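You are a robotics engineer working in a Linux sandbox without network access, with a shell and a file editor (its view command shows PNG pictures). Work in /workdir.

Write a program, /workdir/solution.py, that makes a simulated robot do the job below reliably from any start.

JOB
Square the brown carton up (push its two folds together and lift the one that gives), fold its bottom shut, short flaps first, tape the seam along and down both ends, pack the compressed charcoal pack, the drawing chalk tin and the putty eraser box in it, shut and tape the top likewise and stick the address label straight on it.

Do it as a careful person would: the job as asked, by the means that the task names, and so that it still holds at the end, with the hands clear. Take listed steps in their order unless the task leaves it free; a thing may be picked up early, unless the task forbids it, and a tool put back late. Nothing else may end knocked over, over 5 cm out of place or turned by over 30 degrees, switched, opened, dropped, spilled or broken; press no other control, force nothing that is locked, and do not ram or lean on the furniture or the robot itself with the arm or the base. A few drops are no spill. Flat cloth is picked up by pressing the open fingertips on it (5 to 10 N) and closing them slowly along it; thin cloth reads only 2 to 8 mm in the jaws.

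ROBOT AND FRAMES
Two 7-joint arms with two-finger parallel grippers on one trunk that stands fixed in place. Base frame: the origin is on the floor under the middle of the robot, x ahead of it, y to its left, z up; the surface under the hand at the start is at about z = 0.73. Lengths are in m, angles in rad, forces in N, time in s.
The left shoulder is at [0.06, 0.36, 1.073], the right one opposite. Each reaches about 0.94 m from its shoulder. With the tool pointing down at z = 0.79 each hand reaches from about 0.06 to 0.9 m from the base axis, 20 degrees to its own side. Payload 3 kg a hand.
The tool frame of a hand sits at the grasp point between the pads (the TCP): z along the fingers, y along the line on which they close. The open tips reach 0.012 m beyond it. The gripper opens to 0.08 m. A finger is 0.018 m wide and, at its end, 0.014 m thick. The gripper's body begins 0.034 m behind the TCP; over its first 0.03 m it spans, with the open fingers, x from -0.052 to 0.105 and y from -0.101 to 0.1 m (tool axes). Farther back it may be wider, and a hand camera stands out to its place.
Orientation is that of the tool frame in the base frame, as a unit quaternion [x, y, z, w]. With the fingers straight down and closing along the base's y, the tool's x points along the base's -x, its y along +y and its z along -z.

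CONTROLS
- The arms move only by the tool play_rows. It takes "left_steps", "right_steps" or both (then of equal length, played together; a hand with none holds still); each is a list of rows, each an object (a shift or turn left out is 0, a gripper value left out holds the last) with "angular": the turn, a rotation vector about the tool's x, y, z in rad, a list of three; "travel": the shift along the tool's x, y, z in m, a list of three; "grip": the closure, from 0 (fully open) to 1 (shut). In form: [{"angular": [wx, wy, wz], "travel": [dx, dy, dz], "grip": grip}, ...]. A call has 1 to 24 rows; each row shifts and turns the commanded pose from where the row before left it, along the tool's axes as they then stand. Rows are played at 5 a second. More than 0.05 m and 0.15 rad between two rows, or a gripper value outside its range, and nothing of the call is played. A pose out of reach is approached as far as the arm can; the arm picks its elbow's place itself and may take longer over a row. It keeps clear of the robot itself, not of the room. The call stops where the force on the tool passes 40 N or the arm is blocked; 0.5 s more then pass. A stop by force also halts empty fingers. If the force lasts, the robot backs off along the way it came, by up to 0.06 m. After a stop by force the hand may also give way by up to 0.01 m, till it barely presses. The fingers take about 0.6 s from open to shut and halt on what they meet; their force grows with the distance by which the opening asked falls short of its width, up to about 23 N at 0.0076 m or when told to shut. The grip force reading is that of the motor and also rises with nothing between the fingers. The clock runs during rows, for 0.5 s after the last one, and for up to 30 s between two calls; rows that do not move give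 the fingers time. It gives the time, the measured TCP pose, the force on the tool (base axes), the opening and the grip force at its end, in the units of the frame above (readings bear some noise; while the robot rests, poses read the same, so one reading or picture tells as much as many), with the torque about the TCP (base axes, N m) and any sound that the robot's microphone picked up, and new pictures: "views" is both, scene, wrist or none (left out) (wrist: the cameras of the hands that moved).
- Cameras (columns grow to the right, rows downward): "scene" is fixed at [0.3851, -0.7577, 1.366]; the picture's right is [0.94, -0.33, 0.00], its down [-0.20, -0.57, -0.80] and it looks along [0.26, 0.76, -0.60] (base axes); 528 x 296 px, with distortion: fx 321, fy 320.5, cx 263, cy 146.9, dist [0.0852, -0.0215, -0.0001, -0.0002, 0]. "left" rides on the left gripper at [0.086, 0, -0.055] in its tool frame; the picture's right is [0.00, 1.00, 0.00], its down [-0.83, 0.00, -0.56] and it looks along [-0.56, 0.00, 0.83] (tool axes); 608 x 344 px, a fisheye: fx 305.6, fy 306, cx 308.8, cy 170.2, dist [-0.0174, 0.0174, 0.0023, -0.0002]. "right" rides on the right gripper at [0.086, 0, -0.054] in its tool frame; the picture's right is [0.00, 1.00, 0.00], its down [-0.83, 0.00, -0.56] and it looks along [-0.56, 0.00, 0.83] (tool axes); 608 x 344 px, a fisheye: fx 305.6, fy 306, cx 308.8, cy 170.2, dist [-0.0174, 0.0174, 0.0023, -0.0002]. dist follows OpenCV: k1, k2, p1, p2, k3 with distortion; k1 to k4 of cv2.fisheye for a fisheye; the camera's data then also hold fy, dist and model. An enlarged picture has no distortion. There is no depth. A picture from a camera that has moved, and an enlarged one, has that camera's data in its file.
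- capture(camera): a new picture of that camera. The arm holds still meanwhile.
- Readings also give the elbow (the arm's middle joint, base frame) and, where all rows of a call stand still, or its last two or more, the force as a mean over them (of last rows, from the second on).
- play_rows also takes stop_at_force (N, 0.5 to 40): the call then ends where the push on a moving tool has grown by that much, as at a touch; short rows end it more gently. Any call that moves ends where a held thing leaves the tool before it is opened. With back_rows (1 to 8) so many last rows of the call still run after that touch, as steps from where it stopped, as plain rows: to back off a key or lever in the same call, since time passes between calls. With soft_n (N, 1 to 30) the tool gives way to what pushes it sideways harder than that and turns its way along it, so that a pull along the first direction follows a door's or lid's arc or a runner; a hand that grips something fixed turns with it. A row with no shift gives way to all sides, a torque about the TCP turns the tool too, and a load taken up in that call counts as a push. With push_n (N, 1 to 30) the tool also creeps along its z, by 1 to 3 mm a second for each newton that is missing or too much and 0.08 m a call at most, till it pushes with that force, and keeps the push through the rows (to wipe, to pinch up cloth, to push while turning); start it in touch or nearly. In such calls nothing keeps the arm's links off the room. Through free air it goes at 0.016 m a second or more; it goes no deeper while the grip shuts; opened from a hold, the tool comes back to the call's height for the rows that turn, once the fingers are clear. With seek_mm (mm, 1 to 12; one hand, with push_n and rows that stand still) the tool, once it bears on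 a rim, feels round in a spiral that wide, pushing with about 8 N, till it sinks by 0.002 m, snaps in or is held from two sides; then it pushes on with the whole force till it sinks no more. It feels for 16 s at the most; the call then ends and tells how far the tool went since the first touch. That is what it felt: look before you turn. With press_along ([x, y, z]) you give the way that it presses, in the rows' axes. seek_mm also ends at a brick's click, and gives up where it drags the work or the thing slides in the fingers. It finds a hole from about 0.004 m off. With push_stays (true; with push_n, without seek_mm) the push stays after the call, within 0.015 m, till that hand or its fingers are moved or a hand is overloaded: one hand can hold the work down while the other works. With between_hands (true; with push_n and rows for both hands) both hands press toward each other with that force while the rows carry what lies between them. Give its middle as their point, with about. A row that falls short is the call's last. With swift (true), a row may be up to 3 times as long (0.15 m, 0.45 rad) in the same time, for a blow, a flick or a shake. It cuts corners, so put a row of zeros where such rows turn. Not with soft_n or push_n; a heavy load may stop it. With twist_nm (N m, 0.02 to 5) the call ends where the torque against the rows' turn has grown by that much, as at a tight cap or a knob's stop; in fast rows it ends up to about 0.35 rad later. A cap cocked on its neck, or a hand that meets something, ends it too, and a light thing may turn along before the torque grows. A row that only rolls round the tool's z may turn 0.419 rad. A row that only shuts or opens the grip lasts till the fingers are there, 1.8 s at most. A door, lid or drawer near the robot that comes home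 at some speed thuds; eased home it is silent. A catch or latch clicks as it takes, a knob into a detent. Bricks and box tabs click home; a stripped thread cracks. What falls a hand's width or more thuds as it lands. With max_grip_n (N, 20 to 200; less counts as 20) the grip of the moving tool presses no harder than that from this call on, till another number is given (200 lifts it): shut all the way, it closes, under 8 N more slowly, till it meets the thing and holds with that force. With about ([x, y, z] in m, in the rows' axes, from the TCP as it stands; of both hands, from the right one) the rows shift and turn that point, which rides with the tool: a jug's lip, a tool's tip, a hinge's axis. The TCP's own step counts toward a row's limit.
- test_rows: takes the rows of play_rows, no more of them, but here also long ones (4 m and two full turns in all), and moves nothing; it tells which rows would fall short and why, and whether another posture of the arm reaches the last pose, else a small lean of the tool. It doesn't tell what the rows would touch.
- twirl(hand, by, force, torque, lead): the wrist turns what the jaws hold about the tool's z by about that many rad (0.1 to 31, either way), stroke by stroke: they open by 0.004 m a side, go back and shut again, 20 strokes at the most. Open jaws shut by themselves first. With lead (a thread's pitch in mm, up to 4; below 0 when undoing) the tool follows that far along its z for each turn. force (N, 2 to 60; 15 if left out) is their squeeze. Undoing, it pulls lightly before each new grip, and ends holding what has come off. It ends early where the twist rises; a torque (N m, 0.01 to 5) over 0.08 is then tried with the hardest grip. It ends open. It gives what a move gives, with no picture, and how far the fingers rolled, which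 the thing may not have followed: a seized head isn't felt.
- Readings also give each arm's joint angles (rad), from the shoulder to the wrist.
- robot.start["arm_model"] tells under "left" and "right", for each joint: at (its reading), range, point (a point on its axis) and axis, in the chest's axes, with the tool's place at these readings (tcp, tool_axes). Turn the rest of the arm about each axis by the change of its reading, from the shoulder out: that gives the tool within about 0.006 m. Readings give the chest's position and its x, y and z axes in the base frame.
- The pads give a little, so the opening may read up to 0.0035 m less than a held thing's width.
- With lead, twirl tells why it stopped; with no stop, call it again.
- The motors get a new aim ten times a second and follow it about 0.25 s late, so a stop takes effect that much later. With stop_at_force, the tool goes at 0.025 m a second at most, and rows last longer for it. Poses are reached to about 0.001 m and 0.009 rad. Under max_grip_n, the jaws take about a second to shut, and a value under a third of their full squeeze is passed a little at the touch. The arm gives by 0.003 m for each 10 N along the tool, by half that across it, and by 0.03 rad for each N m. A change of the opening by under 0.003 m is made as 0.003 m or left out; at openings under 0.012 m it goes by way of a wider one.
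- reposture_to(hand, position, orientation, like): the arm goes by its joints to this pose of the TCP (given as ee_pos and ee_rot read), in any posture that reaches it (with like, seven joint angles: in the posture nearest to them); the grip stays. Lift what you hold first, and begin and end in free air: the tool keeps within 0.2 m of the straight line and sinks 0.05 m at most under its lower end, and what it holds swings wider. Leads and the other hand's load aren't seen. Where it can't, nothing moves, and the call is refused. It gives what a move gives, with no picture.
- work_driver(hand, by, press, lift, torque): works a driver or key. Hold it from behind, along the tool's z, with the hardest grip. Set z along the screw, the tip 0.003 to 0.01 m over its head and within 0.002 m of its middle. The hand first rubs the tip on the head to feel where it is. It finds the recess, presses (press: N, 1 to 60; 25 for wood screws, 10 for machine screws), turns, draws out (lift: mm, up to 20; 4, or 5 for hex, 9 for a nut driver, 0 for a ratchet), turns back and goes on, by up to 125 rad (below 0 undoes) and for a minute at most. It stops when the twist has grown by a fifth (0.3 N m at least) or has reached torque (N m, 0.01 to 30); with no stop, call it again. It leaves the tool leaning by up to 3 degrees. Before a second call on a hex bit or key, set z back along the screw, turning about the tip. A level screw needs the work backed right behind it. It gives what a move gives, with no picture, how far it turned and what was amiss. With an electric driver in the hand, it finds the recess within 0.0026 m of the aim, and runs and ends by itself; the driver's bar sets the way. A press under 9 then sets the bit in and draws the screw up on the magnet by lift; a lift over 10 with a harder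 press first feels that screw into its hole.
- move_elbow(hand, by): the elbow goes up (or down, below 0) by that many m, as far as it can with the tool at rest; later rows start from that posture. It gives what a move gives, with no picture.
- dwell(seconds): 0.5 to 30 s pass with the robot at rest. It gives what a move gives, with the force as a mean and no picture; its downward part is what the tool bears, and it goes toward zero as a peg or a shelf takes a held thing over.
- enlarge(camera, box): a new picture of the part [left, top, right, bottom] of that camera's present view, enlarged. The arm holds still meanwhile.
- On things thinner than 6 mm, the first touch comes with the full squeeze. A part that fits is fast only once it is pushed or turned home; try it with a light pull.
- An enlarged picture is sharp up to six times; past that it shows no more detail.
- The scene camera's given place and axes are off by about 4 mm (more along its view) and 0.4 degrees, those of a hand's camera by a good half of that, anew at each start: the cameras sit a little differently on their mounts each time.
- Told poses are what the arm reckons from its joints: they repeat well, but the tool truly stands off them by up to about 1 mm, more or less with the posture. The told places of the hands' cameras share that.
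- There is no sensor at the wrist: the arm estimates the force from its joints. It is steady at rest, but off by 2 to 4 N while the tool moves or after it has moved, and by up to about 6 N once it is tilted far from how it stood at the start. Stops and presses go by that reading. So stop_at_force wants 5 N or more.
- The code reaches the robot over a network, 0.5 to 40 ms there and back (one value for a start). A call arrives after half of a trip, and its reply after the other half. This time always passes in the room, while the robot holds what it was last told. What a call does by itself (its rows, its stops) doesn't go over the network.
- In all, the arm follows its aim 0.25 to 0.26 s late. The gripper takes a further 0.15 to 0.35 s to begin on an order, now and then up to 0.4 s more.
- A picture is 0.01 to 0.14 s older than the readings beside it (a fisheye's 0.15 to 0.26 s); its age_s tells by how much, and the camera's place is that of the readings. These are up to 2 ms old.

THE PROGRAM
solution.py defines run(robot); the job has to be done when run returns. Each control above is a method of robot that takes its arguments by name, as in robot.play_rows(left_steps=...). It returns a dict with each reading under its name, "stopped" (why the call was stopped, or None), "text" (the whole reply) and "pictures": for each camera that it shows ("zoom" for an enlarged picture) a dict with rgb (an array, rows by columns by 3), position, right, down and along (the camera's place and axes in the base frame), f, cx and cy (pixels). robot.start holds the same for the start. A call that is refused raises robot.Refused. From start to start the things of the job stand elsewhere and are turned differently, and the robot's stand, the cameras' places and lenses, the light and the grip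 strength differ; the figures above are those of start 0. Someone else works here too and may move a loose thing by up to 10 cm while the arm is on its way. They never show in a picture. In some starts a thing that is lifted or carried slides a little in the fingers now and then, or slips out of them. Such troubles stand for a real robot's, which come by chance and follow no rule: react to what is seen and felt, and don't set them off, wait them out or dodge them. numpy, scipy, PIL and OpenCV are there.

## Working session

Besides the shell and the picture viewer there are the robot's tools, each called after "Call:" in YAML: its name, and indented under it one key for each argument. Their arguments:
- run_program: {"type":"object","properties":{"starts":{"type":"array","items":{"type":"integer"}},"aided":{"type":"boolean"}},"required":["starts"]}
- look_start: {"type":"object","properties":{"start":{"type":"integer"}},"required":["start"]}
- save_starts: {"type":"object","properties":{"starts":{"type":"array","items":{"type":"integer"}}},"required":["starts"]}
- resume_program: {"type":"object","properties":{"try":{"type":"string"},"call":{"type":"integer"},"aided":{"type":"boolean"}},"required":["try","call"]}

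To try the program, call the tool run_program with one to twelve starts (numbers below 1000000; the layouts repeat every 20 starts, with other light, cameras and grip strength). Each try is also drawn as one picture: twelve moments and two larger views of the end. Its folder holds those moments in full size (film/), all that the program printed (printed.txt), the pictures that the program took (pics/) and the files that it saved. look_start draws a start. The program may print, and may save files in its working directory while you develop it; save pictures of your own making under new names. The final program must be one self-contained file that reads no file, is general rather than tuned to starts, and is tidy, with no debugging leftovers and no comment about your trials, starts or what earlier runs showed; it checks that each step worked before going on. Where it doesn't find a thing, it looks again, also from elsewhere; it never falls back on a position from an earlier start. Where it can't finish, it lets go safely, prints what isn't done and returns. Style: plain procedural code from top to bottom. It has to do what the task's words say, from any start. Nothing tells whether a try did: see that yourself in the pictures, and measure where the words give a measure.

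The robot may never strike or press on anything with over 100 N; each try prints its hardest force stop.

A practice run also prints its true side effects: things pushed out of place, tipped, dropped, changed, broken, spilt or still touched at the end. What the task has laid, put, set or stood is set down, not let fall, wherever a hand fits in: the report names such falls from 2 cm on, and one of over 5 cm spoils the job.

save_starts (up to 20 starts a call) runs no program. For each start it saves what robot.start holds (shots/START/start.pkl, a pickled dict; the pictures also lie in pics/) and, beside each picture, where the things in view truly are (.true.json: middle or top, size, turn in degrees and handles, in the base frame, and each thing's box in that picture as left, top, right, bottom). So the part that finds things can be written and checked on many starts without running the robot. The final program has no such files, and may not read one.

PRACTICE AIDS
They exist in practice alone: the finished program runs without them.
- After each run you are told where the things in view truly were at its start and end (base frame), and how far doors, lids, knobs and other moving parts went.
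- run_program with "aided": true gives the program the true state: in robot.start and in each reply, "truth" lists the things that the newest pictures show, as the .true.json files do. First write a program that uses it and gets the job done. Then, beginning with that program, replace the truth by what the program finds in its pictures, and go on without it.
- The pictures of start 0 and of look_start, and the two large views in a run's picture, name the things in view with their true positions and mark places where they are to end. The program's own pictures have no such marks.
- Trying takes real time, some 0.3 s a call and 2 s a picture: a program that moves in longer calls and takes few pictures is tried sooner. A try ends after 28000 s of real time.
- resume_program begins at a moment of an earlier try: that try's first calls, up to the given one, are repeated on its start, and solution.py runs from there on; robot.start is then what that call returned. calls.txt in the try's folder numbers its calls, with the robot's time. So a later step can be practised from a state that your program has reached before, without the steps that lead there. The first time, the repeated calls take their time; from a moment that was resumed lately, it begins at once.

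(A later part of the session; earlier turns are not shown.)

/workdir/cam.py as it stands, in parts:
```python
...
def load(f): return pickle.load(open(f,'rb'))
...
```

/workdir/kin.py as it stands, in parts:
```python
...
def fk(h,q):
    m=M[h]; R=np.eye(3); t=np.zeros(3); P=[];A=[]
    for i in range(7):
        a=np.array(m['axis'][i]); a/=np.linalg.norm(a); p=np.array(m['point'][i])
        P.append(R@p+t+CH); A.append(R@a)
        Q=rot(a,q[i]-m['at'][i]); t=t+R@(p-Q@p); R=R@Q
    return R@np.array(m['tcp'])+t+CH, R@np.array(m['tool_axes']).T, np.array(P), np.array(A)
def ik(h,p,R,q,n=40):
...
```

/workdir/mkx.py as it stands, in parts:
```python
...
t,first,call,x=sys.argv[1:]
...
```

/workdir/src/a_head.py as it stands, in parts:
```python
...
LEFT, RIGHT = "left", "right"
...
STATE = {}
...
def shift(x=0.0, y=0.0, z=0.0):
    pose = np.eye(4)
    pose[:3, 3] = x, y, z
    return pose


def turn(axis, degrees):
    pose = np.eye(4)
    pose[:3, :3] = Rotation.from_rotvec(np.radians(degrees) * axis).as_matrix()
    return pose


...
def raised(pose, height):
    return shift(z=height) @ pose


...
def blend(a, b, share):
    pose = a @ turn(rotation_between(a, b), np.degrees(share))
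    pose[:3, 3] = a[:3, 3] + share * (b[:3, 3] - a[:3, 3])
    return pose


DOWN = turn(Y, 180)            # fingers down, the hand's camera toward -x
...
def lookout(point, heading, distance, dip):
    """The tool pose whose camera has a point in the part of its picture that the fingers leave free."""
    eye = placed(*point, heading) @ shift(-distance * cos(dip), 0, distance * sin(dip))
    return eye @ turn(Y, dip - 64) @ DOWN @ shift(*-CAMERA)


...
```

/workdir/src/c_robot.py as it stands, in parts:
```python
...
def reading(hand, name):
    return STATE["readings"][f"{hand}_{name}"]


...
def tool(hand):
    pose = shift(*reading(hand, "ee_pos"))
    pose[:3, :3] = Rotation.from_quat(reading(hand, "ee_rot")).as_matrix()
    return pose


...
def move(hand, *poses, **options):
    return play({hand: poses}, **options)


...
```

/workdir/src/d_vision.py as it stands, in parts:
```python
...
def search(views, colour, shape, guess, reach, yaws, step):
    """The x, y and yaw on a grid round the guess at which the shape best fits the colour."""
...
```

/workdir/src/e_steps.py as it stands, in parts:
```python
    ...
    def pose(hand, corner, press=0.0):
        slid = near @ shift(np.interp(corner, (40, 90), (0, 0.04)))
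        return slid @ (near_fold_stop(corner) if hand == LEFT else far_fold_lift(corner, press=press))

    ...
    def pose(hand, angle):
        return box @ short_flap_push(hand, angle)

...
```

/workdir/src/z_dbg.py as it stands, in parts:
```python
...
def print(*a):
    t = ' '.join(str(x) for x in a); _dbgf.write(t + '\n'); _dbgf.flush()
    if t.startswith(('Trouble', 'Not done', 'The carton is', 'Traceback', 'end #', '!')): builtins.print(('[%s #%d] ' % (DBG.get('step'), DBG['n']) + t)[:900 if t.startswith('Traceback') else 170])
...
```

Call:
run_program:
  starts: [22,25,28,30,27,31,24,26]
  aided: true

```text
start 22: the program ran to its end; ended at 359 s after 190 calls; force stops 0; side effects: none; picture: runs/084_start22/film.png
truly, at the start (base frame, m): brown carton middle [0.698, -0.082, 0.732], turned -92.0 degrees; compressed charcoal pack middle [0.607, 0.13, 0.76], turned 88.0 degrees; brown carton inside top [0.658, -0.081, 0.813], turned -92.0 degrees; drawing chalk tin middle [0.696, 0.112, 0.759], turned 88.0 degrees; putty eraser box middle [0.69, 0.227, 0.765], turned 178.0 degrees; address label middle [0.818, 0.123, 0.805], turned -85.0 degrees; brown carton back bottom flap middle [0.607, -0.24, 0.741], turned to 0.0 degrees (shut 90.0, open 0.0); order board middle [0.653, 0.158, 0.746], turned 88.0 degrees; brown carton right bottom flap middle [0.61, -0.27, 0.735], turned to -0.0 degrees (shut 90.0, open 0.0); brown carton front bottom flap middle [0.611, -0.08, 0.732], turned to 0.0 degrees (shut 90.0, open 0.0); brown carton back wall middle [0.693, -0.242, 0.741], turned to 178.0 degrees (shut 90.0, open 0.0); brown carton left bottom flap middle [0.616, -0.05, 0.738], turned to 0.0 degrees (shut 90.0, open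 0.0); brown carton right wall middle [0.693, -0.272, 0.735], turned to 2.0 degrees (shut 90.0, open 0.0); brown carton left wall middle [0.699, -0.052, 0.738], turned to 2.0 degrees (shut 90.0, open 0.0); label feeder middle [0.844, 0.125, 0.767], turned -85.0 degrees; brown carton back top flap middle [0.78, -0.244, 0.741], turned to 0.0 degrees (shut 90.0, open 0.0)
truly, at the end (base frame, m): brown carton middle [0.634, -0.254, 0.856], turned -1.0 degrees; compressed charcoal pack middle [0.607, 0.13, 0.76], turned 88.0 degrees; brown carton inside top [0.635, -0.172, 0.896], turned -1.0 degrees; drawing chalk tin middle [0.696, 0.112, 0.759], turned 88.0 degrees; putty eraser box middle [0.69, 0.227, 0.765], turned 178.0 degrees; address label middle [0.818, 0.123, 0.805], turned -85.0 degrees; brown carton back bottom flap middle [0.642, -0.123, 0.927], turned to 53.1 degrees (shut 90.0, open 0.0); brown carton back wall middle [0.642, -0.091, 0.856], turned to 92.4 degrees (shut 90.0, open 0.0); order board middle [0.653, 0.158, 0.746], turned 88.0 degrees; brown carton left bottom flap middle [0.567, -0.173, 0.898], turned to 89.8 degrees (shut 90.0, open 0.0); brown carton left wall middle [0.526, -0.171, 0.856], turned to 87.6 degrees (shut 90.0, open 0.0); brown carton front bottom flap middle [0.634, -0.222, 0.927], turned to 53.1 degrees (shut 90.0, open 0.0); red tape gun middle [0.706, -0.677, 0.759], turned 0.0 degrees; brown carton back top flap middle [0.642, -0.091, 0.77], turned to 0.5 degrees (shut 90.0, open 0.0)
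truly, parts that move: brown carton back bottom flap turns from 90 (shut) to 0 (open) degrees: 0 at the start, -2.3 to 90 on the way, 53.1 at the end; brown carton right bottom flap turns from 90 (shut) to 0 (open) degrees: -0 at the start, -0 to 148.5 on the way, 89.5 at the end; brown carton front bottom flap turns from 90 (shut) to 0 (open) degrees: 0 at the start, 0 to 89.9 on the way, 53.1 at the end; brown carton back wall turns from 90 (shut) to 0 (open) degrees: 178 at the start, 45 to 178 on the way, 92.4 at the end; brown carton left bottom flap turns from 90 (shut) to 0 (open) degrees: 0 at the start, 0 to 149.3 on the way, 89.8 at the end; brown carton right wall turns from 90 (shut) to 0 (open) degrees: 2 at the start, 2 to 135 on the way, 87.6 at the end; brown carton left wall turns from 90 (shut) to 0 (open) degrees: 2 at the start, 2 to 135 on the way, 87.6 at the end; brown carton back top flap turns from 90 (shut) to 0 (open) degrees: 0 at the start, 0 to 1.1 on the way, 0.5 at the end
[7 #127] Trouble: the tape gun has slid in the jaws
[7 #155] Trouble: the tape gun has slid in the jaws
[7 #181] Trouble: the tape gun has slid in the jaws
[7 #190] Not done: tape the bottom; turn the carton over; open the top; pack the charcoal pack; pack the chalk tin; pack the eraser box; fold the top's short flaps; fold 
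[7 #190] end #190 t359 cpu 10

start 25: the program ran to its end; ended at 708 s after 392 calls; force stops 0; side effects: none; picture: runs/084_start25/film.png
truly, at the start (base frame, m): brown carton middle [0.684, -0.128, 0.732], turned -107.0 degrees; compressed charcoal pack middle [0.567, 0.132, 0.76], turned 92.0 degrees; brown carton inside top [0.646, -0.116, 0.813], turned -107.0 degrees; drawing chalk tin middle [0.658, 0.12, 0.759], turned 92.0 degrees; putty eraser box middle [0.644, 0.235, 0.765], turned -178.0 degrees; address label middle [0.784, 0.107, 0.805], turned -120.0 degrees; brown carton back bottom flap middle [0.554, -0.255, 0.741], turned to 0.0 degrees (shut 90.0, open 0.0); brown carton back wall middle [0.636, -0.28, 0.741], turned to 178.0 degrees (shut 90.0, open 0.0); brown carton right bottom flap middle [0.549, -0.285, 0.735], turned to -0.0 degrees (shut 90.0, open 0.0); brown carton right wall middle [0.627, -0.309, 0.735], turned to 2.0 degrees (shut 90.0, open 0.0); brown carton back top flap middle [0.719, -0.306, 0.741], turned to 0.0 degrees (shut 90.0, open 0.0); brown carton right top flap middle [0.706, -0.334, 0.735], turned to -0.0 degrees (shut 90.0, open 0.0); brown carton front bottom flap middle [0.602, -0.102, 0.732], turned to 0.0 degrees (shut 90.0, open 0.0); order board middle [0.611, 0.164, 0.746], turned 92.0 degrees; brown carton left bottom flap middle [0.614, -0.074, 0.738], turned to 0.0 degrees (shut 90.0, open 0.0); brown carton left wall middle [0.693, -0.099, 0.738], turned to 2.0 degrees (shut 90.0, open 0.0)
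truly, at the end (base frame, m): brown carton middle [0.626, -0.254, 0.777], turned -179.0 degrees; address label middle [0.62, -0.134, 0.825], turned -89.0 degrees; order board middle [0.613, 0.164, 0.746], turned 92.0 degrees; red tape gun middle [0.7, -0.549, 0.759], turned -7.0 degrees; brown carton back top flap middle [0.617, -0.131, 0.823], turned to 90.3 degrees (shut 90.0, open 0.0); brown carton back wall middle [0.616, -0.09, 0.777], turned to 92.4 degrees (shut 90.0, open 0.0); brown carton right top flap middle [0.55, -0.172, 0.819], turned to 90.0 degrees (shut 90.0, open 0.0)
truly, parts that move: brown carton back bottom flap turns from 90 (shut) to 0 (open) degrees: 0 at the start, -2.3 to 90.3 on the way, 90 at the end; brown carton back wall turns from 90 (shut) to 0 (open) degrees: 178 at the start, 45 to 178 on the way, 92.4 at the end; brown carton right bottom flap turns from 90 (shut) to 0 (open) degrees: -0 at the start, -0 to 147.8 on the way, 89.7 at the end; brown carton right wall turns from 90 (shut) to 0 (open) degrees: 2 at the start, 2 to 135 on the way, 87.6 at the end; brown carton back top flap turns from 90 (shut) to 0 (open) degrees: 0 at the start, -85.1 to 90.3 on the way, 90.3 at the end; brown carton right top flap turns from 90 (shut) to 0 (open) degrees: -0 at the start, -0 to 148.8 on the way, 90 at the end; brown carton front bottom flap turns from 90 (shut) to 0 (open) degrees: 0 at the start, 0 to 90.3 on the way, 90 at the end; brown carton left bottom flap turns from 90 (shut) to 0 (open) degrees: 0 at the start, 0 to 149.5 on the way, 89.7 at the end
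[18 #392] The carton is packed, taped and labelled.
[18 #392] end #392 t708 cpu 17

start 28: the program ran to its end; ended at 720 s after 394 calls; force stops 0; side effects: none; picture: runs/084_start28/film.png
truly, at the start (base frame, m): brown carton middle [0.643, -0.155, 0.732], turned -90.0 degrees; compressed charcoal pack middle [0.654, 0.12, 0.76], turned -95.0 degrees; brown carton inside top [0.603, -0.155, 0.813], turned -90.0 degrees; drawing chalk tin middle [0.565, 0.142, 0.759], turned -95.0 degrees; putty eraser box middle [0.566, 0.027, 0.765], turned -5.0 degrees; address label middle [0.775, 0.032, 0.805], turned -104.0 degrees; brown carton back bottom flap middle [0.557, -0.315, 0.741], turned to 0.0 degrees (shut 90.0, open 0.0); brown carton back wall middle [0.643, -0.315, 0.741], turned to 178.0 degrees (shut 90.0, open 0.0); brown carton back top flap middle [0.729, -0.315, 0.741], turned to 0.0 degrees (shut 90.0, open 0.0); brown carton front bottom flap middle [0.557, -0.155, 0.732], turned to 0.0 degrees (shut 90.0, open 0.0); brown carton left bottom flap middle [0.561, -0.125, 0.738], turned to 0.0 degrees (shut 90.0, open 0.0); brown carton left wall middle [0.643, -0.125, 0.738], turned to 2.0 degrees (shut 90.0, open 0.0); order board middle [0.606, 0.094, 0.746], turned -95.0 degrees; brown carton front top flap middle [0.729, -0.155, 0.732], turned to 0.0 degrees (shut 90.0, open 0.0); brown carton left top flap middle [0.725, -0.125, 0.738], turned to 0.0 degrees (shut 90.0, open 0.0); red tape gun middle [0.678, -0.563, 0.759], turned 2.0 degrees
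truly, at the end (base frame, m): brown carton middle [0.623, -0.318, 0.777], turned 180.0 degrees; address label middle [0.62, -0.198, 0.825], turned -90.0 degrees; order board middle [0.606, 0.094, 0.746], turned -95.0 degrees; red tape gun middle [0.681, -0.562, 0.759], turned 3.0 degrees; brown carton front top flap middle [0.623, -0.278, 0.823], turned to 90.2 degrees (shut 90.0, open 0.0); brown carton right top flap middle [0.549, -0.235, 0.819], turned to 90.0 degrees (shut 90.0, open 0.0)
truly, parts that move: brown carton back bottom flap turns from 90 (shut) to 0 (open) degrees: 0 at the start, -2.3 to 90.3 on the way, 90 at the end; brown carton back wall turns from 90 (shut) to 0 (open) degrees: 178 at the start, 45 to 178 on the way, 92 at the end; brown carton back top flap turns from 90 (shut) to 0 (open) degrees: 0 at the start, -83.9 to 90.3 on the way, 90.3 at the end; brown carton front bottom flap turns from 90 (shut) to 0 (open) degrees: 0 at the start, -0.1 to 90.3 on the way, 90 at the end; brown carton left bottom flap turns from 90 (shut) to 0 (open) degrees: 0 at the start, 0 to 150.2 on the way, 89.7 at the end; brown carton left wall turns from 90 (shut) to 0 (open) degrees: 2 at the start, 2 to 135 on the way, 88 at the end; brown carton front top flap turns from 90 (shut) to 0 (open) degrees: 0 at the start, -85.2 to 90.3 on the way, 90.2 at the end; brown carton left top flap turns from 90 (shut) to 0 (open) degrees: 0 at the start, 0 to 152.7 on the way, 92 at the end
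[18 #394] The carton is packed, taped and labelled.
[18 #394] end #394 t720 cpu 16

start 30: the program ran to its end; ended at 749 s after 415 calls; force stops 0; side effects: none; picture: runs/084_start30/film.png
truly, at the start (base frame, m): brown carton middle [0.593, -0.133, 0.732], turned -82.0 degrees; compressed charcoal pack middle [0.599, 0.142, 0.76], turned -89.0 degrees; brown carton inside top [0.554, -0.138, 0.813], turned -82.0 degrees; drawing chalk tin middle [0.509, 0.156, 0.759], turned -89.0 degrees; putty eraser box middle [0.52, 0.041, 0.765], turned 1.0 degrees; address label middle [0.727, 0.119, 0.805], turned -81.0 degrees; brown carton back bottom flap middle [0.529, -0.303, 0.741], turned to 0.0 degrees (shut 90.0, open 0.0); brown carton right bottom flap middle [0.537, -0.332, 0.735], turned to -0.0 degrees (shut 90.0, open 0.0); brown carton back wall middle [0.614, -0.292, 0.741], turned to 178.0 degrees (shut 90.0, open 0.0); brown carton right wall middle [0.619, -0.322, 0.735], turned to 2.0 degrees (shut 90.0, open 0.0); order board middle [0.554, 0.112, 0.746], turned -89.0 degrees; brown carton front bottom flap middle [0.508, -0.145, 0.732], turned to 0.0 degrees (shut 90.0, open 0.0); brown carton back top flap middle [0.7, -0.28, 0.741], turned to 0.0 degrees (shut 90.0, open 0.0); label feeder middle [0.753, 0.124, 0.767], turned -81.0 degrees; brown carton left bottom flap middle [0.507, -0.114, 0.738], turned to 0.0 degrees (shut 90.0, open 0.0); brown carton right top flap middle [0.7, -0.31, 0.735], turned to -0.0 degrees (shut 90.0, open 0.0)
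truly, at the end (base frame, m): brown carton middle [0.624, -0.294, 0.777], turned 180.0 degrees; address label middle [0.61, -0.173, 0.825], turned -90.0 degrees; order board middle [0.554, 0.112, 0.746], turned -89.0 degrees; red tape gun middle [0.631, -0.566, 0.759], turned 7.0 degrees; label feeder middle [0.753, 0.124, 0.767], turned -81.0 degrees
truly, parts that move: brown carton back bottom flap turns from 90 (shut) to 0 (open) degrees: 0 at the start, -2.3 to 90.2 on the way, 90 at the end; brown carton right bottom flap turns from 90 (shut) to 0 (open) degrees: -0 at the start, -0 to 148.4 on the way, 89.7 at the end; brown carton back wall turns from 90 (shut) to 0 (open) degrees: 178 at the start, 45 to 178 on the way, 92.4 at the end; brown carton right wall turns from 90 (shut) to 0 (open) degrees: 2 at the start, 2 to 135 on the way, 87.6 at the end; brown carton front bottom flap turns from 90 (shut) to 0 (open) degrees: 0 at the start, 0 to 90.3 on the way, 90 at the end; brown carton back top flap turns from 90 (shut) to 0 (open) degrees: 0 at the start, -84.9 to 90.3 on the way, 90.2 at the end; brown carton left bottom flap turns from 90 (shut) to 0 (open) degrees: 0 at the start, 0 to 147.7 on the way, 89.7 at the end; brown carton right top flap turns from 90 (shut) to 0 (open) degrees: -0 at the start, -0 to 147 on the way, 90 at the end
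[7 #129] Trouble: stopped in row 9 (right hand): the held thing left the tool; the commanded pose is now the measured one
[11 #240] Trouble: stopped in row 14 (left hand): the arm was blocked (forearm on something outside); the commanded pose is now the measured one
[18 #415] The carton is packed, taped and labelled.
[18 #415] end #415 t749 cpu 18

start 27: the program ran to its end; ended at 496 s after 276 calls; force stops 0; side effects: none; picture: runs/084_start27/film.png
truly, at the start (base frame, m): brown carton middle [0.543, -0.155, 0.732], turned -90.0 degrees; compressed charcoal pack middle [0.552, 0.13, 0.76], turned -90.0 degrees; brown carton inside top [0.503, -0.155, 0.813], turned -90.0 degrees; drawing chalk tin middle [0.462, 0.145, 0.759], turned -90.0 degrees; putty eraser box middle [0.472, 0.03, 0.765], turned 0.0 degrees; address label middle [0.66, 0.09, 0.805], turned -90.0 degrees; brown carton back bottom flap middle [0.457, -0.315, 0.741], turned to 0.0 degrees (shut 90.0, open 0.0); brown carton back wall middle [0.543, -0.315, 0.741], turned to 178.0 degrees (shut 90.0, open 0.0); order board middle [0.507, 0.1, 0.746], turned -90.0 degrees; brown carton front bottom flap middle [0.457, -0.155, 0.732], turned to 0.0 degrees (shut 90.0, open 0.0); brown carton left bottom flap middle [0.461, -0.125, 0.738], turned to 0.0 degrees (shut 90.0, open 0.0); brown carton back top flap middle [0.629, -0.315, 0.741], turned to 0.0 degrees (shut 90.0, open 0.0); brown carton left wall middle [0.543, -0.125, 0.738], turned to 2.0 degrees (shut 90.0, open 0.0); label feeder middle [0.686, 0.09, 0.767], turned -90.0 degrees; brown carton front top flap middle [0.629, -0.155, 0.732], turned to 0.0 degrees (shut 90.0, open 0.0); brown carton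 left top flap middle [0.625, -0.125, 0.738], turned to 0.0 degrees (shut 90.0, open 0.0)
truly, at the end (base frame, m): brown carton middle [0.561, -0.311, 0.777], turned 180.0 degrees; compressed charcoal pack middle [0.552, 0.13, 0.76], turned -90.0 degrees; brown carton inside top [0.562, -0.23, 0.738], turned 180.0 degrees; drawing chalk tin middle [0.462, 0.145, 0.759], turned -90.0 degrees; putty eraser box middle [0.472, 0.03, 0.765], turned 0.0 degrees; address label middle [0.66, 0.09, 0.805], turned -90.0 degrees; brown carton front top flap middle [0.561, -0.342, 0.85], turned to -49.1 degrees (shut 90.0, open 0.0); order board middle [0.507, 0.1, 0.746], turned -90.0 degrees; brown carton back top flap middle [0.557, -0.117, 0.85], turned to -48.6 degrees (shut 90.0, open 0.0); red tape gun middle [0.562, -0.735, 0.759], turned 0.0 degrees; label feeder middle [0.686, 0.09, 0.767], turned -90.0 degrees; brown carton right top flap middle [0.447, -0.229, 0.86], turned to -0.0 degrees (shut 90.0, open 0.0)
truly, parts that move: brown carton back bottom flap turns from 90 (shut) to 0 (open) degrees: 0 at the start, -2.3 to 90.3 on the way, 90.1 at the end; brown carton back wall turns from 90 (shut) to 0 (open) degrees: 178 at the start, 45 to 178 on the way, 92.2 at the end; brown carton front bottom flap turns from 90 (shut) to 0 (open) degrees: 0 at the start, -0.2 to 90.3 on the way, 90.2 at the end; brown carton left bottom flap turns from 90 (shut) to 0 (open) degrees: 0 at the start, 0 to 146.6 on the way, 89.9 at the end; brown carton back top flap turns from 90 (shut) to 0 (open) degrees: 0 at the start, -84.5 to 0.9 on the way, -48.6 at the end; brown carton left wall turns from 90 (shut) to 0 (open) degrees: 2 at the start, 2 to 135 on the way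, 87.8 at the end; brown carton front top flap turns from 90 (shut) to 0 (open) degrees: 0 at the start, -85.4 to 1.9 on the way, -49.1 at the end; brown carton left top flap turns from 90 (shut) to 0 (open) degrees: 0 at the start, 0 to 0 on the way, 0 at the end
[10 #228] Trouble: the charcoal pack does not come into the jaws
[10 #251] Trouble: the charcoal pack does not come into the jaws
[10 #274] Trouble: the charcoal pack does not come into the jaws
[10 #276] Not done: pack the charcoal pack; pack the chalk tin; pack the eraser box; fold the top's short flaps; fold the top's long flaps; tape the top; stick the label 
[10 #276] end #276 t496 cpu 14

start 31: the program ran to its end; ended at 725 s after 397 calls; force stops 0; side effects: none; picture: runs/084_start31/film.png
truly, at the start (base frame, m): brown carton middle [0.593, -0.155, 0.732], turned -90.0 degrees; compressed charcoal pack middle [0.589, 0.137, 0.76], turned -89.0 degrees; brown carton inside top [0.553, -0.155, 0.813], turned -90.0 degrees; drawing chalk tin middle [0.499, 0.151, 0.759], turned -89.0 degrees; putty eraser box middle [0.51, 0.036, 0.765], turned 1.0 degrees; address label middle [0.699, 0.034, 0.805], turned -86.0 degrees; label feeder middle [0.725, 0.035, 0.767], turned -86.0 degrees; order board middle [0.544, 0.106, 0.746], turned -89.0 degrees; brown carton back wall middle [0.593, -0.315, 0.741], turned to 178.0 degrees (shut 90.0, open 0.0); brown carton back bottom flap middle [0.507, -0.315, 0.741], turned to 0.0 degrees (shut 90.0, open 0.0); brown carton right wall middle [0.593, -0.345, 0.735], turned to 2.0 degrees (shut 90.0, open 0.0); brown carton right bottom flap middle [0.511, -0.345, 0.735], turned to -0.0 degrees (shut 90.0, open 0.0); brown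 carton back top flap middle [0.679, -0.315, 0.741], turned to 0.0 degrees (shut 90.0, open 0.0); brown carton right top flap middle [0.676, -0.345, 0.735], turned to -0.0 degrees (shut 90.0, open 0.0); brown carton front bottom flap middle [0.507, -0.155, 0.732], turned to 0.0 degrees (shut 90.0, open 0.0); brown carton left wall middle [0.593, -0.125, 0.738], turned to 2.0 degrees (shut 90.0, open 0.0)
truly, at the end (base frame, m): brown carton middle [0.626, -0.318, 0.777], turned 180.0 degrees; address label middle [0.612, -0.195, 0.825], turned -90.0 degrees; order board middle [0.544, 0.106, 0.746], turned -89.0 degrees; red tape gun middle [0.661, -0.527, 0.759], turned 24.0 degrees; label feeder middle [0.725, 0.035, 0.767], turned -86.0 degrees; brown carton front top flap middle [0.626, -0.277, 0.823], turned to 90.2 degrees (shut 90.0, open 0.0)
truly, parts that move: brown carton back wall turns from 90 (shut) to 0 (open) degrees: 178 at the start, 45 to 178 on the way, 92.3 at the end; brown carton back bottom flap turns from 90 (shut) to 0 (open) degrees: 0 at the start, -2.3 to 90.2 on the way, 90 at the end; brown carton right wall turns from 90 (shut) to 0 (open) degrees: 2 at the start, 2 to 135 on the way, 87.7 at the end; brown carton right bottom flap turns from 90 (shut) to 0 (open) degrees: -0 at the start, -0 to 149.3 on the way, 89.7 at the end; brown carton back top flap turns from 90 (shut) to 0 (open) degrees: 0 at the start, -85.2 to 90.3 on the way, 90.3 at the end; brown carton right top flap turns from 90 (shut) to 0 (open) degrees: -0 at the start, -0 to 148.6 on the way, 90 at the end; brown carton front bottom flap turns from 90 (shut) to 0 (open) degrees: 0 at the start, 0 to 90.1 on the way, 90 at the end; brown carton left wall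 turns from 90 (shut) to 0 (open) degrees: 2 at the start, 2 to 135 on the way, 87.7 at the end
[11 #223] Trouble: stopped in row 13 (left hand): the arm was blocked (forearm on something outside); the commanded pose is now the measured one
[11 #224] Trouble: stopped in row 3 (left hand): the arm was blocked (forearm on something outside); the commanded pose is now the measured one
[11 #225] Trouble: stopped in row 3 (left hand): the arm was blocked (forearm on something outside); the commanded pose is now the measured one
[18 #397] The carton is packed, taped and labelled.
[18 #397] end #397 t725 cpu 17

start 24: the program ran to its end; ended at 500 s after 272 calls; force stops 0; side effects: none; picture: runs/084_start24/film.png
truly, at the start (base frame, m): brown carton middle [0.542, -0.07, 0.732], turned -95.0 degrees; compressed charcoal pack middle [0.57, 0.223, 0.76], turned -84.0 degrees; brown carton inside top [0.503, -0.067, 0.813], turned -95.0 degrees; drawing chalk tin middle [0.479, 0.229, 0.759], turned -84.0 degrees; putty eraser box middle [0.5, 0.115, 0.765], turned 6.0 degrees; address label middle [0.685, 0.222, 0.805], turned -95.0 degrees; order board middle [0.528, 0.189, 0.746], turned -84.0 degrees; label feeder middle [0.711, 0.22, 0.767], turned -95.0 degrees; brown carton back top flap middle [0.614, -0.237, 0.741], turned to 0.0 degrees (shut 90.0, open 0.0); brown carton front top flap middle [0.628, -0.078, 0.732], turned to 0.0 degrees (shut 90.0, open 0.0); brown carton left top flap middle [0.627, -0.047, 0.738], turned to 0.0 degrees (shut 90.0, open 0.0); brown carton back wall middle [0.528, -0.229, 0.741], turned to 178.0 degrees (shut 90.0, open 0.0); brown carton left wall middle [0.545, -0.04, 0.738], turned to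 2.0 degrees (shut 90.0, open 0.0); leaflet middle [0.936, -0.118, 0.863], turned -71.0 degrees; brown carton back bottom flap middle [0.442, -0.222, 0.741], turned to 0.0 degrees (shut 90.0, open 0.0); brown carton left bottom flap middle [0.463, -0.033, 0.738], turned to 0.0 degrees (shut 90.0, open 0.0)
truly, at the end (base frame, m): brown carton middle [0.561, -0.252, 0.777], turned -180.0 degrees; compressed charcoal pack middle [0.57, 0.223, 0.76], turned -84.0 degrees; brown carton inside top [0.561, -0.17, 0.738], turned -180.0 degrees; drawing chalk tin middle [0.479, 0.229, 0.759], turned -84.0 degrees; putty eraser box middle [0.5, 0.115, 0.765], turned 6.0 degrees; address label middle [0.685, 0.222, 0.805], turned -95.0 degrees; brown carton back top flap middle [0.555, -0.057, 0.85], turned to -48.8 degrees (shut 90.0, open 0.0); order board middle [0.528, 0.189, 0.746], turned -84.0 degrees; red tape gun middle [0.559, -0.656, 0.759], turned 0.0 degrees; brown carton front top flap middle [0.561, -0.282, 0.85], turned to -48.4 degrees (shut 90.0, open 0.0); brown carton right top flap middle [0.446, -0.17, 0.86], turned to -0.0 degrees (shut 90.0, open 0.0); label feeder middle [0.711, 0.22, 0.767], turned -95.0 degrees; brown carton back wall middle [0.555, -0.088, 0.777], turned to 92.0 degrees (shut 90.0, open 0.0); brown carton left top flap middle [0.67, -0.169, 0.86], turned to 0.0 degrees (shut 90.0, open 0.0)
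truly, parts that move: brown carton back top flap turns from 90 (shut) to 0 (open) degrees: 0 at the start, -84.8 to 1.3 on the way, -48.8 at the end; brown carton front top flap turns from 90 (shut) to 0 (open) degrees: 0 at the start, -84.2 to 1.7 on the way, -48.4 at the end; brown carton left top flap turns from 90 (shut) to 0 (open) degrees: 0 at the start, 0 to 0 on the way, 0 at the end; brown carton back wall turns from 90 (shut) to 0 (open) degrees: 178 at the start, 45 to 178 on the way, 92 at the end; brown carton left wall turns from 90 (shut) to 0 (open) degrees: 2 at the start, 2 to 135 on the way, 88 at the end; brown carton back bottom flap turns from 90 (shut) to 0 (open) degrees: 0 at the start, -2.3 to 90.3 on the way, 90.1 at the end; brown carton left bottom flap turns from 90 (shut) to 0 (open) degrees: 0 at the start, 0 to 146.3 on the way, 89.9 at the end; brown carton front bottom flap turns from 90 (shut) to 0 (open) degrees: 0 at the start, -0.3 to 90.3 on the way, 90.2 at the end
[10 #224] Trouble: the charcoal pack does not come into the jaws
[10 #247] Trouble: the charcoal pack does not come into the jaws
[10 #270] Trouble: the charcoal pack does not come into the jaws
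[10 #272] Not done: pack the charcoal pack; pack the chalk tin; pack the eraser box; fold the top's short flaps; fold the top's long flaps; tape the top; stick the label 
[10 #272] end #272 t500 cpu 13

start 26: the program ran to its end; ended at 104 s after 66 calls; force stops 0; side effects: none; picture: runs/084_start26/film.png
truly, at the start (base frame, m): brown carton middle [0.562, -0.218, 0.732], turned -10.0 degrees; compressed charcoal pack middle [0.501, 0.088, 0.76], turned 84.0 degrees; brown carton inside top [0.555, -0.257, 0.813], turned -10.0 degrees; drawing chalk tin middle [0.589, 0.064, 0.759], turned 84.0 degrees; putty eraser box middle [0.59, 0.179, 0.765], turned 174.0 degrees; address label middle [0.724, 0.109, 0.805], turned -96.0 degrees; order board middle [0.548, 0.113, 0.746], turned 84.0 degrees; label feeder middle [0.75, 0.106, 0.767], turned -96.0 degrees; brown carton left bottom flap middle [0.518, -0.294, 0.738], turned to 0.0 degrees (shut 90.0, open 0.0); brown carton front bottom flap middle [0.547, -0.303, 0.732], turned to 0.0 degrees (shut 90.0, open 0.0); brown carton left wall middle [0.532, -0.213, 0.738], turned to 2.0 degrees (shut 90.0, open 0.0); brown carton back bottom flap middle [0.705, -0.33, 0.741], turned to 0.0 degrees (shut 90.0, open 0.0); brown carton left top flap middle [0.546, -0.132, 0.738], turned to 0.0 degrees (shut 90.0, open 0.0); red tape gun middle [0.645, -0.548, 0.759], turned -8.0 degrees; brown carton front top flap middle [0.576, -0.133, 0.732], turned to 0.0 degrees (shut 90.0, open 0.0); brown carton back wall middle [0.719, -0.245, 0.741], turned to 178.0 degrees (shut 90.0, open 0.0)
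truly, at the end (base frame, m): brown carton middle [0.556, -0.255, 0.732], turned -35.0 degrees; compressed charcoal pack middle [0.501, 0.088, 0.76], turned 84.0 degrees; brown carton inside top [0.534, -0.287, 0.813], turned -35.0 degrees; drawing chalk tin middle [0.589, 0.064, 0.759], turned 84.0 degrees; putty eraser box middle [0.59, 0.179, 0.765], turned 174.0 degrees; address label middle [0.724, 0.109, 0.805], turned -96.0 degrees; order board middle [0.548, 0.113, 0.746], turned 84.0 degrees; red tape gun middle [0.612, -0.725, 0.759], turned 0.0 degrees; brown carton back bottom flap middle [0.637, -0.417, 0.741], turned to 0.4 degrees (shut 90.0, open 0.0); label feeder middle [0.75, 0.106, 0.767], turned -96.0 degrees; brown carton right bottom flap middle [0.664, -0.431, 0.735], turned to -0.0 degrees (shut 90.0, open 0.0); brown carton front bottom flap middle [0.507, -0.325, 0.732], turned to 0.1 degrees (shut 90.0, open 0.0)
truly, parts that move: brown carton left bottom flap turns from 90 (shut) to 0 (open) degrees: 0 at the start, 0 to 0 on the way, 0 at the end; brown carton front bottom flap turns from 90 (shut) to 0 (open) degrees: 0 at the start, 0 to 0.1 on the way, 0.1 at the end; brown carton left wall turns from 90 (shut) to 0 (open) degrees: 2 at the start, 2 to 2 on the way, 2 at the end; brown carton back bottom flap turns from 90 (shut) to 0 (open) degrees: 0 at the start, 0 to 0.4 on the way, 0.4 at the end; brown carton left top flap turns from 90 (shut) to 0 (open) degrees: 0 at the start, 0 to 0 on the way, 0 at the end; brown carton front top flap turns from 90 (shut) to 0 (open) degrees: 0 at the start, 0 to 0.1 on the way, 0.1 at the end; brown carton back wall turns from 90 (shut) to 0 (open) degrees: 178 at the start, 178 to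 178 on the way, 178 at the end; brown carton back top flap turns from 90 (shut) to 0 (open) degrees: 0 at the start, 0 to 0 on the way, 0 at the end
[2 #42] Trouble: the carton is not seen as it should be
[2 #53] Trouble: the carton is not seen as it should be
[2 #64] Trouble: the carton is not seen as it should be
[2 #66] Not done: lay the flat carton out; square the carton up; stand the carton on end; fold the bottom's short flaps; fold the bottom's long flaps; tape the bottom; tu
[2 #66] end #66 t104 cpu 15
```

```bash
cd /workdir; for s in 22 25 28 30 27 31 24; do echo -n "$s: "; grep -E "SEATED|PRESS|SHARES" runs/084_start$s/dbg.txt | sed 's/np.float64//g; s/SEATED/S/; s/PRESS/P/; s/SHARES/T/' | awk '{ if ($1=="S") printf "S%.3f ", $2; else if ($1=="P") printf "P%s/%s ", $2,$3; else printf "%s ", substr($2,3,4) "," substr($3,2,4)}'; echo; done; ./lg 084_start27 205 216; ./lg 084_start31 216 226;  ./lg 084_start26 24 42 | cut -c1-200
```

```text
22: 0.0),0.0) S0.235 0.0),0.0) S0.106 0.04,0.0) S0.331 
25: 0.04,0.0) S0.068 P0.118/2.8 P0.11599999999999999/5.1 P-0.118/7.1 1.0),1.0) 0.14,0.0) S0.031 P0.118/5.7 P-0.118/5.2 1.0),1.0) 
28: 0.04,0.0) S0.057 P0.118/4.4 P-0.118/4.6 1.0),1.0) 0.19,0.0) S0.054 P0.118/3.8 P0.11599999999999999/4.4 P-0.118/4.9 1.0),1.0) 
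30: 0.0),0.0) 0.0),0.0) S0.039 P0.118/3.8 P0.11599999999999999/3.5 P0.11399999999999999/3.3 P0.11199999999999999/3.4 P-0.118/3.1 P-0.11599999999999999/3.1 P-0.11399999999999999/4.7 1.0),1.0) 0.0),0.0) S0.035 P0.118/4.4 P-0.118/4.6 1.0),1.0) 
27: 0.0),0.0) S0.057 P0.118/3.6 P0.11599999999999999/3.9 P0.11399999999999999/4.7 P-0.118/3.0 P-0.11599999999999999/3.6 P-0.11399999999999999/3.2 P-0.11199999999999999/4.8 1.0),1.0) 
31: 0.04,0.0) S0.061 P0.118/3.9 P0.11599999999999999/4.3 P-0.118/7.2 1.0),1.0) 0.0),0.0) S0.062 P0.118/5.2 P-0.118/5.5 1.0),1.0) 
24: 0.0),0.0) S0.057 P0.118/3.6 P0.11599999999999999/4.2 P-0.118/4.9 1.0),1.0) 
207 t381 travel:433| R[0.4806,-0.5799,1.0998] F[0.0,-0.2,-0.4] o0.0722 | bbf=90 btf=-49 ftf=-49 rbf=90 c[0.561,-0.311,0.777] y180 t90 | 
208 t384 travel:433| L[0.4234,0.1006,1.0288] F[-0.6,-0.5,-0.4] o0.0720 | bbf=90 btf=-49 ftf=-49 rbf=90 c[0.561,-0.311,0.777] y180 t90 | 
210 t388 travel:433| L[0.5524,0.131,0.892] F[0.3,0.4,-1.5] o0.0720 | bbf=90 btf=-49 ftf=-49 c[0.561,-0.311,0.777] y180 t90 | 
212 t390 take_goods:1265| L[0.5522,0.1332,0.7983] F[-0.8,-0.7,-1.2] o0.0720 | bbf=90 btf=-49 ftf=-49 lbf=90 rbf=90 c[0.561,-0.311,0.777] y180 t90 | 
213 t391 take_goods:1266| L[0.5526,0.1331,0.7941] F[-2.7,-0.1,2.9] o0.0716 | bbf=90 btf=-49 ftf=-49 lbf=90 lw=88 rbf=90 c[0.561,-0.311,0.777] y180 t90 | stopped in row 1 (left hand): the force on the tool changed by as much as was asked
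214 t392 set_jaws:397| L[0.552,0.1324,0.7945] F[-1.4,-0.5,2.5] o0.0719 | bbf=90 btf=-49 ftf=-49 lbf=90 lw=88 rbf=90 c[0.561,-0.311,0.777] y180 t90 | 
215 t396 travel:433| L[0.4829,0.1276,1.0287] F[-0.1,-0.1,-1.3] o0.0720 | bbf=90 btf=-49 ftf=-49 c[0.561,-0.311,0.777] y180 t90 | 
216 t402 pack:1288| L[0.5602,-0.2337,0.7607] F[-0.7,0.7,-0.4] o0.0498 | bbf=90 btf=-49 fbf=90 ftf=-49 lbf=90 lw=88 rbf=90 c[0.565,-0.321,0.777] y180 t90 | stopped in row 1 (left hand): the force on the tool changed by as much as was asked
217 t403 set_jaws:397| L[0.5602,-0.2337,0.7607] F[-0.7,1.2,-0.2] o0.0657 | bbf=90 btf=-49 fbf=90 ftf=-49 lbf=90 lw=88 rbf=90 c[0.565,-0.321,0.777] y180 t90 | 
218 t404 pack:1291| L[0.5606,-0.2337,0.8378] F[-0.2,1.2,0.3] o0.0657 | bbf=90 btf=-49 fbf=90 ftf=-49 lbf=90 rbf=90 c[0.565,-0.321,0.777] y180 t90 | 
219 t407 travel:433| L[0.5617,-0.2332,0.9285] F[0.8,1.0,0.7] o0.0798 | bbf=90 btf=-49 fbf=90 ftf=-49 lbf=90 lw=88 c[0.565,-0.321,0.777] y180 t90 | 
221 t408 straighten:415| L[0.5613,-0.2332,1.0398] F[-1.0,0.3,-0.3] o0.0798 | bbf=90 btf=-49 fbf=90 ftf=-49 lw=88 rbf=90 c[0.565,-0.321,0.777] y180 t90 | 
222 t408 repo straighten:417| L[0.5614,-0.2332,1.0397] F[-0.8,0.8,0.0] o0.0798 | bbf=90 btf=-49 fbf=90 ftf=-49 lbf=90 lw=88 c[0.565,-0.321,0.777] y180 t90 | 
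223 t412 travel:433| L[0.4388,0.1041,1.0377] F[-1.5,-0.2,-0.2] o0.0798 | bbf=90 btf=-49 ftf=-49 c[0.565,-0.321,0.777] y180 t90 | the left forearm leant on something,up to 101 N  stopped in row 13 (left hand): the arm was blocked (forearm on something
224 t414 let_go:1362| L[0.4371,0.1019,1.0761] F[-0.8,0.1,-2.2] o0.0798 R[0.4801,-0.5781,1.1417] F[0.9,-0.1,-0.8] o0.0720 | btf=-49 ftf=-49 c[0.565,-0.321,0.777] y180 t90 | the left forearm leant on something,up to 41 N hardest press of base,trunk or 
225 t416 let_go:1362| L[0.4351,0.1008,1.0929] F[-1.0,0.3,-0.6] o0.0798 R[0.48,-0.5777,1.162] F[1.0,-0.2,1.8] o0.0720 | btf=-49 ftf=-49 c[0.565,-0.321,0.777] y180 t90 | the left forearm leant on something,up to 54 N hardest press of base,trunk or arm 
226 t418 travel:433| R[0.4803,-0.5799,1.0999] F[0.7,-1.4,3.2] o0.0720 | btf=-49 ftf=-49 c[0.565,-0.321,0.777] y180 t90 | hardest press of base,trunk or arm so far: 53 N 
24 t40 repo straighten:417| R[0.5724,-0.7421,1.0408] F[-0.1,-2.6,-1.9] o0.0559 | c[0.562,-0.218,0.732] y-10 t0 | 
25 t43 travel:433| L[0.4896,-0.0829,1.0269] F[-0.2,-0.5,-0.9] o0.0801 R[0.4889,-0.3845,1.0281] F[-1.4,1.1,0.8] o0.0559 | lw=2 c[0.562,-0.218,0.732] y-10 t0 | 
28 t48 travel:433| L[0.4812,0.1602,1.1003] F[-1.6,-0.7,-0.9] o0.0801 R[0.6415,-0.2317,0.7766] F[0.3,0.0,-0.9] o0.0798 | lw=2 c[0.562,-0.218,0.732] y-10 t0 | 
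29 t49 lay_out_flat:819| R[0.6417,-0.2321,0.7551] F[-7.7,-1.5,20.0] o0.0798 | lw=2 c[0.562,-0.218,0.732] y-10 t0 | 
30 t55 lay_out_flat:820| R[0.6238,-0.3101,0.7552] F[3.8,-2.0,16.2] o0.0798 | lw=2 c[0.558,-0.255,0.732] y-35 t0 | 
31 t56 lay_out_flat:822| R[0.62,-0.3101,0.7758] F[1.7,-1.0,-2.6] o0.0798 | lw=2 c[0.556,-0.255,0.732] y-35 t0 | 
32 t60 travel:433| L[0.4687,-0.1587,1.028] F[0.0,-0.7,-0.6] o0.0801 R[0.4695,-0.4612,1.0289] F[0.3,1.2,0.1] o0.0798 | lw=2 c[0.556,-0.255,0.732] y-35 t0 | 
35 t62 straighten:415| R[0.4693,-0.4614,1.039] F[-0.5,1.8,-1.5] o0.0798 | lw=2 c[0.556,-0.255,0.732] y-35 t0 | 
36 t64 repo straighten:417| R[0.4696,-0.4613,1.0392] F[0.1,0.2,1.4] o0.0798 | lw=2 c[0.556,-0.255,0.732] y-35 t0 | 
37 t66 travel:433| L[0.5148,-0.0847,1.0643] F[0.3,-0.8,-0.5] o0.0801 R[0.5143,-0.5352,1.0633] F[0.5,1.5,0.8] o0.0798 | lw=2 c[0.556,-0.255,0.732] y-35 t0 | 
40 t69 travel:433| L[0.51,-0.152,1.006] F[0.2,-1.0,-1.9] o0.0801 R[0.5094,-0.4687,1.0066] F[1.5,1.0,0.8] o0.0798 | lw=2 c[0.556,-0.255,0.732] y-35 t0 | 
```

```bash
cd /workdir; for s in 31 30; do grep -n "leant\|blocked" runs/084_start$s/log.txt | cut -c1-60 | head -3; done; python3 - <<'EOF'
import re,glob
for d in sorted(glob.glob('runs/084_*')):
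    out=[]
    for l in open(d+'/log.txt'):
        m=re.search(r'L\[([^]]*)\] F\[[^]]*\] o\S+ E\[([^]]*)\]',l)
        if m:
            e=[float(x) for x in m.group(2).split()]
            if e[1]>0.40: out.append('%s:%s:%.2f'%(l.split()[0],re.search(r' (\w+):\d+(<(\w+))?',l).group(3) or '',e[1]))
    print(d[-7:],' '.join(out))
EOF
awk '$1>=219 && $1<=228' runs/084_start31/log.txt | sed 's/|.*| \(.*\)$/&/' | grep -o "^[0-9]* \|L\[[^]]*\] F\[[^]]*\] o[0-9.]* E\[[^]]*\]" | paste -sd' ' | sed 's/F\[[^]]*\]//g'; sed -n '221,224p' runs/084_start31/calls.txt | cut -c1-400
```

```text
223:223 t412 play travel:433<look_at:638 | L[0.4388, 0.1041,
224:224 t414 play let_go:1362<succeeds:1393 | L[0.4371, 0.10
225:225 t416 play let_go:1362<succeeds:1393 | L[0.4351, 0.10
240:240 t438 play travel:433<look_at:638 | L[0.4409, 0.1465,
241:241 t439 play let_go:1362<succeeds:1393 | L[0.4404, 0.14
242:242 t440 play straighten:415<travel:429 | L[0.4406, 0.14
start22 
start24 
start25 313:rest:0.41 347:tape_seam:0.42 353:travel:0.42 389:rest:0.41
start26 
start27 
start28 225:look_at:0.41
start30 240:look_at:0.43 241:succeeds:0.45 242:travel:0.45 335:rest:0.41
start31 223:look_at:0.44 224:succeeds:0.45 225:succeeds:0.44 227:travel:0.44
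219  L[0.5617, -0.2332, 0.9285]  o0.0798 E[0.2  0.11 1.22] 220  221  L[0.5613, -0.2332, 1.0398]  o0.0798 E[0.18 0.11 1.24] 222  L[0.5614, -0.2332, 1.0397]  o0.0798 E[0.18 0.11 1.24] 223  L[0.4388, 0.1041, 1.0377]  o0.0798 E[0.13 0.44 1.38] 224  L[0.4371, 0.1019, 1.0761]  o0.0798 E[0.12 0.45 1.38] 225  L[0.4351, 0.1008, 1.0929]  o0.0798 E[0.11 0.44 1.39] 226  227  L[0.4351, 0.1008, 1.0929]  o0.0798 E[0.11 0.44 1.39] 228  L[0.435, 0.1003, 1.0932]  o0.0798 E[0.05 0.36 1.4 ]
221 407.8 s play_rows
222 408.5 s reposture_to
223 412.4 s play_rows
224 414.0 s play_rows
```

```bash
cd /workdir; cat kin.py; python3 - <<'EOF'
import cam
st=cam.load('/workdir/shots/0/start.pkl'); import json; print(json.dumps(st['arm_model']['left'])[:1500])
EOF
```

```text
import numpy as np, cam
from scipy.spatial.transform import Rotation as Rot
st=cam.load('/workdir/shots/14/start.pkl'); M=st['arm_model']; CH=np.array(st['chest position'])
def rot(a,t):
    K=np.array([[0,-a[2],a[1]],[a[2],0,-a[0]],[-a[1],a[0],0]]); return np.eye(3)+np.sin(t)*K+(1-np.cos(t))*K@K
def fk(h,q):
    m=M[h]; R=np.eye(3); t=np.zeros(3); P=[];A=[]
    for i in range(7):
        a=np.array(m['axis'][i]); a/=np.linalg.norm(a); p=np.array(m['point'][i])
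        P.append(R@p+t+CH); A.append(R@a)
        Q=rot(a,q[i]-m['at'][i]); t=t+R@(p-Q@p); R=R@Q
    return R@np.array(m['tcp'])+t+CH, R@np.array(m['tool_axes']).T, np.array(P), np.array(A)
def ik(h,p,R,q,n=40):
    rg=np.array(M[h]['range']); mid=rg.mean(1); half=(rg[:,1]-rg[:,0])/2; q=np.array(q,float)
    for k in range(n):
        t,Q,P,A=fk(h,q); e=np.r_[p-t,0.3*Rot.from_matrix(R@Q.T).as_rotvec()]
        J=np.vstack([np.cross(A,t-P).T,0.3*A.T]); Ji=J.T@np.linalg.inv(J@J.T+1e-4*np.eye(6))
        u=(q-mid)/half; g=-0.3*u**5-0.02*(q-np.array(M[h]['at']))*np.array([0,0,1,0,0,0,0])
        d=Ji@e+((np.eye(7)-Ji@J)@g if k<n-6 else 0); d*=min(1,0.2/(np.abs(d).max()+1e-9))
        q=np.clip(q+d,rg[:,0],rg[:,1])
    t,Q,P,A=fk(h,q)
    return q,np.linalg.norm(p-t)+0.3*Rot.from_matrix(R@Q.T).magnitude(),np.minimum(q-rg[:,0],rg[:,1]-q).min()
def follow(h,poses,q=None,show=True):
    q=np.array(M[h]['at']) if q is None else q; p0,R0,_,_=fk(h,q); worst=0; mm=9
    for p,R in poses:
        rv=Rot.from_matrix(R0.T@R).as_rotvec(); n=int(max(np.linalg.norm(p-p0)/0.08,np.linalg.norm(rv)/0.25))+1
        for i in range(1,n+1): q,e,m=ik(h,p0+(p-p0)*i/n,R0@Rot.from_rotvec(rv*i/n).as_matrix(),q,14 if i<n else 30)
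        p0,R0=p,R; worst=max(worst,e); mm=min(mm,m)
        if show: P=fk(h,q)[2]; print(h[0],p.round(2),'err %.3f marg %.2f'%(e,m),q.round(2),'wrist',P[4].round(2),'elb',P[3].round(2))
    return q,worst,mm
{"at": [0.12863, 0.07767, 0.09966, 2.02284, -0.00942, 1.04161, 0.23335], "range": [[-2.86234, 2.86234], [-1.72788, 1.72788], [-2.86234, 2.86234], [0.10472, 3.03687], [-2.86234, 2.86234], [-0.57596, 3.12414], [-3.64774, 2.07694]], "point": [[0.06, 0.36, 0.0], [0.06, 0.36, 0.0], [0.0843, 0.3569, 0.315], [0.1644, 0.3382, 0.3087], [0.5277, 0.2529, 0.186], [0.5277, 0.2529, 0.186], [0.6133, 0.2327, 0.079]], "axis": [[0.0, 0.0, -1.0], [0.1283, 0.9917, 0.0], [-0.0769, 0.01, -0.997], [0.226, 0.9741, -0.0077], [-0.8399, 0.1989, 0.5049], [0.2307, 0.973, 0.0004], [-0.0001, -0.0004, 1.0]], "slides": [false, false, false, false, false, false, false], "tcp": [0.6133, 0.2327, -0.021], "tool_axes": [[-1.0, -0.0006, -0.0001], [-0.0006, 1.0, 0.0004], [0.0001, 0.0004, -1.0]]}
```

```bash
cd /workdir; cat > x.py <<'EOF'
import kin_inline
EOF
python3 - <<'EOF'
k=open('/workdir/kin.py').read().split('def follow')[0].replace("import numpy as np, cam\n","").replace("st=cam.load('/workdir/shots/14/start.pkl'); M=st['arm_model']; CH=np.array(st['chest position'])","import_M=None").replace('def ik(','def ikk(')
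import cam
st=cam.load('/workdir/shots/31/start.pkl')
x=k+"M=%r; CH=np.array(%r)\n"%(st['arm_model'],list(st['chest position']))+'''
def show(t): print(t,np.round(reading(LEFT,'joint angles'),2),reading(LEFT,'elbow'),reading(LEFT,'ee_pos'),round(STATE['readings']['time'],1))
def repo(pose,like):
    try: r=call('reposture_to',hand=LEFT,position=pose[:3,3].tolist(),orientation=Rotation.from_matrix(pose[:3,:3]).as_quat().tolist(),like=[float(a) for a in like])
    except STATE['robot'].Refused as e: print('refused',e)
    STATE['aim'][LEFT]=tool(LEFT); show('repo')
def exact(pose):
    q0=np.array(reading(LEFT,'joint angles'))
    def res(q):
        t,Q,_,_=fk(LEFT,q); return np.r_[t-pose[:3,3],0.3*Rotation.from_matrix(pose[:3,:3]@Q.T).as_rotvec(),0.1*q[2]]
    q=least_squares(res,[q0[0]+q0[2],*q0[1:2],0,*q0[3:]]).x; print('like',q.round(2)); return q
def experiment():
    show('start'); p=tool(LEFT)
    repo(p,exact(p))
    g=lookout((0.5,0.15,0.76),0,0.36,64); g=raised(g,0.01)
    a=blend(tool(LEFT),g,0.6); move(LEFT,a); show('rows')
    repo(g,exact(g))
    move(LEFT,shift(0.56,-0.23,1.04)@turn(Z,90)@DOWN); show('rows')
    repo(g,exact(g))
'''
open('/workdir/x.py','w').write(x)
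EOF
python3 mkx.py 084_start31 11 221 x.py
```

```text
(no output)
```

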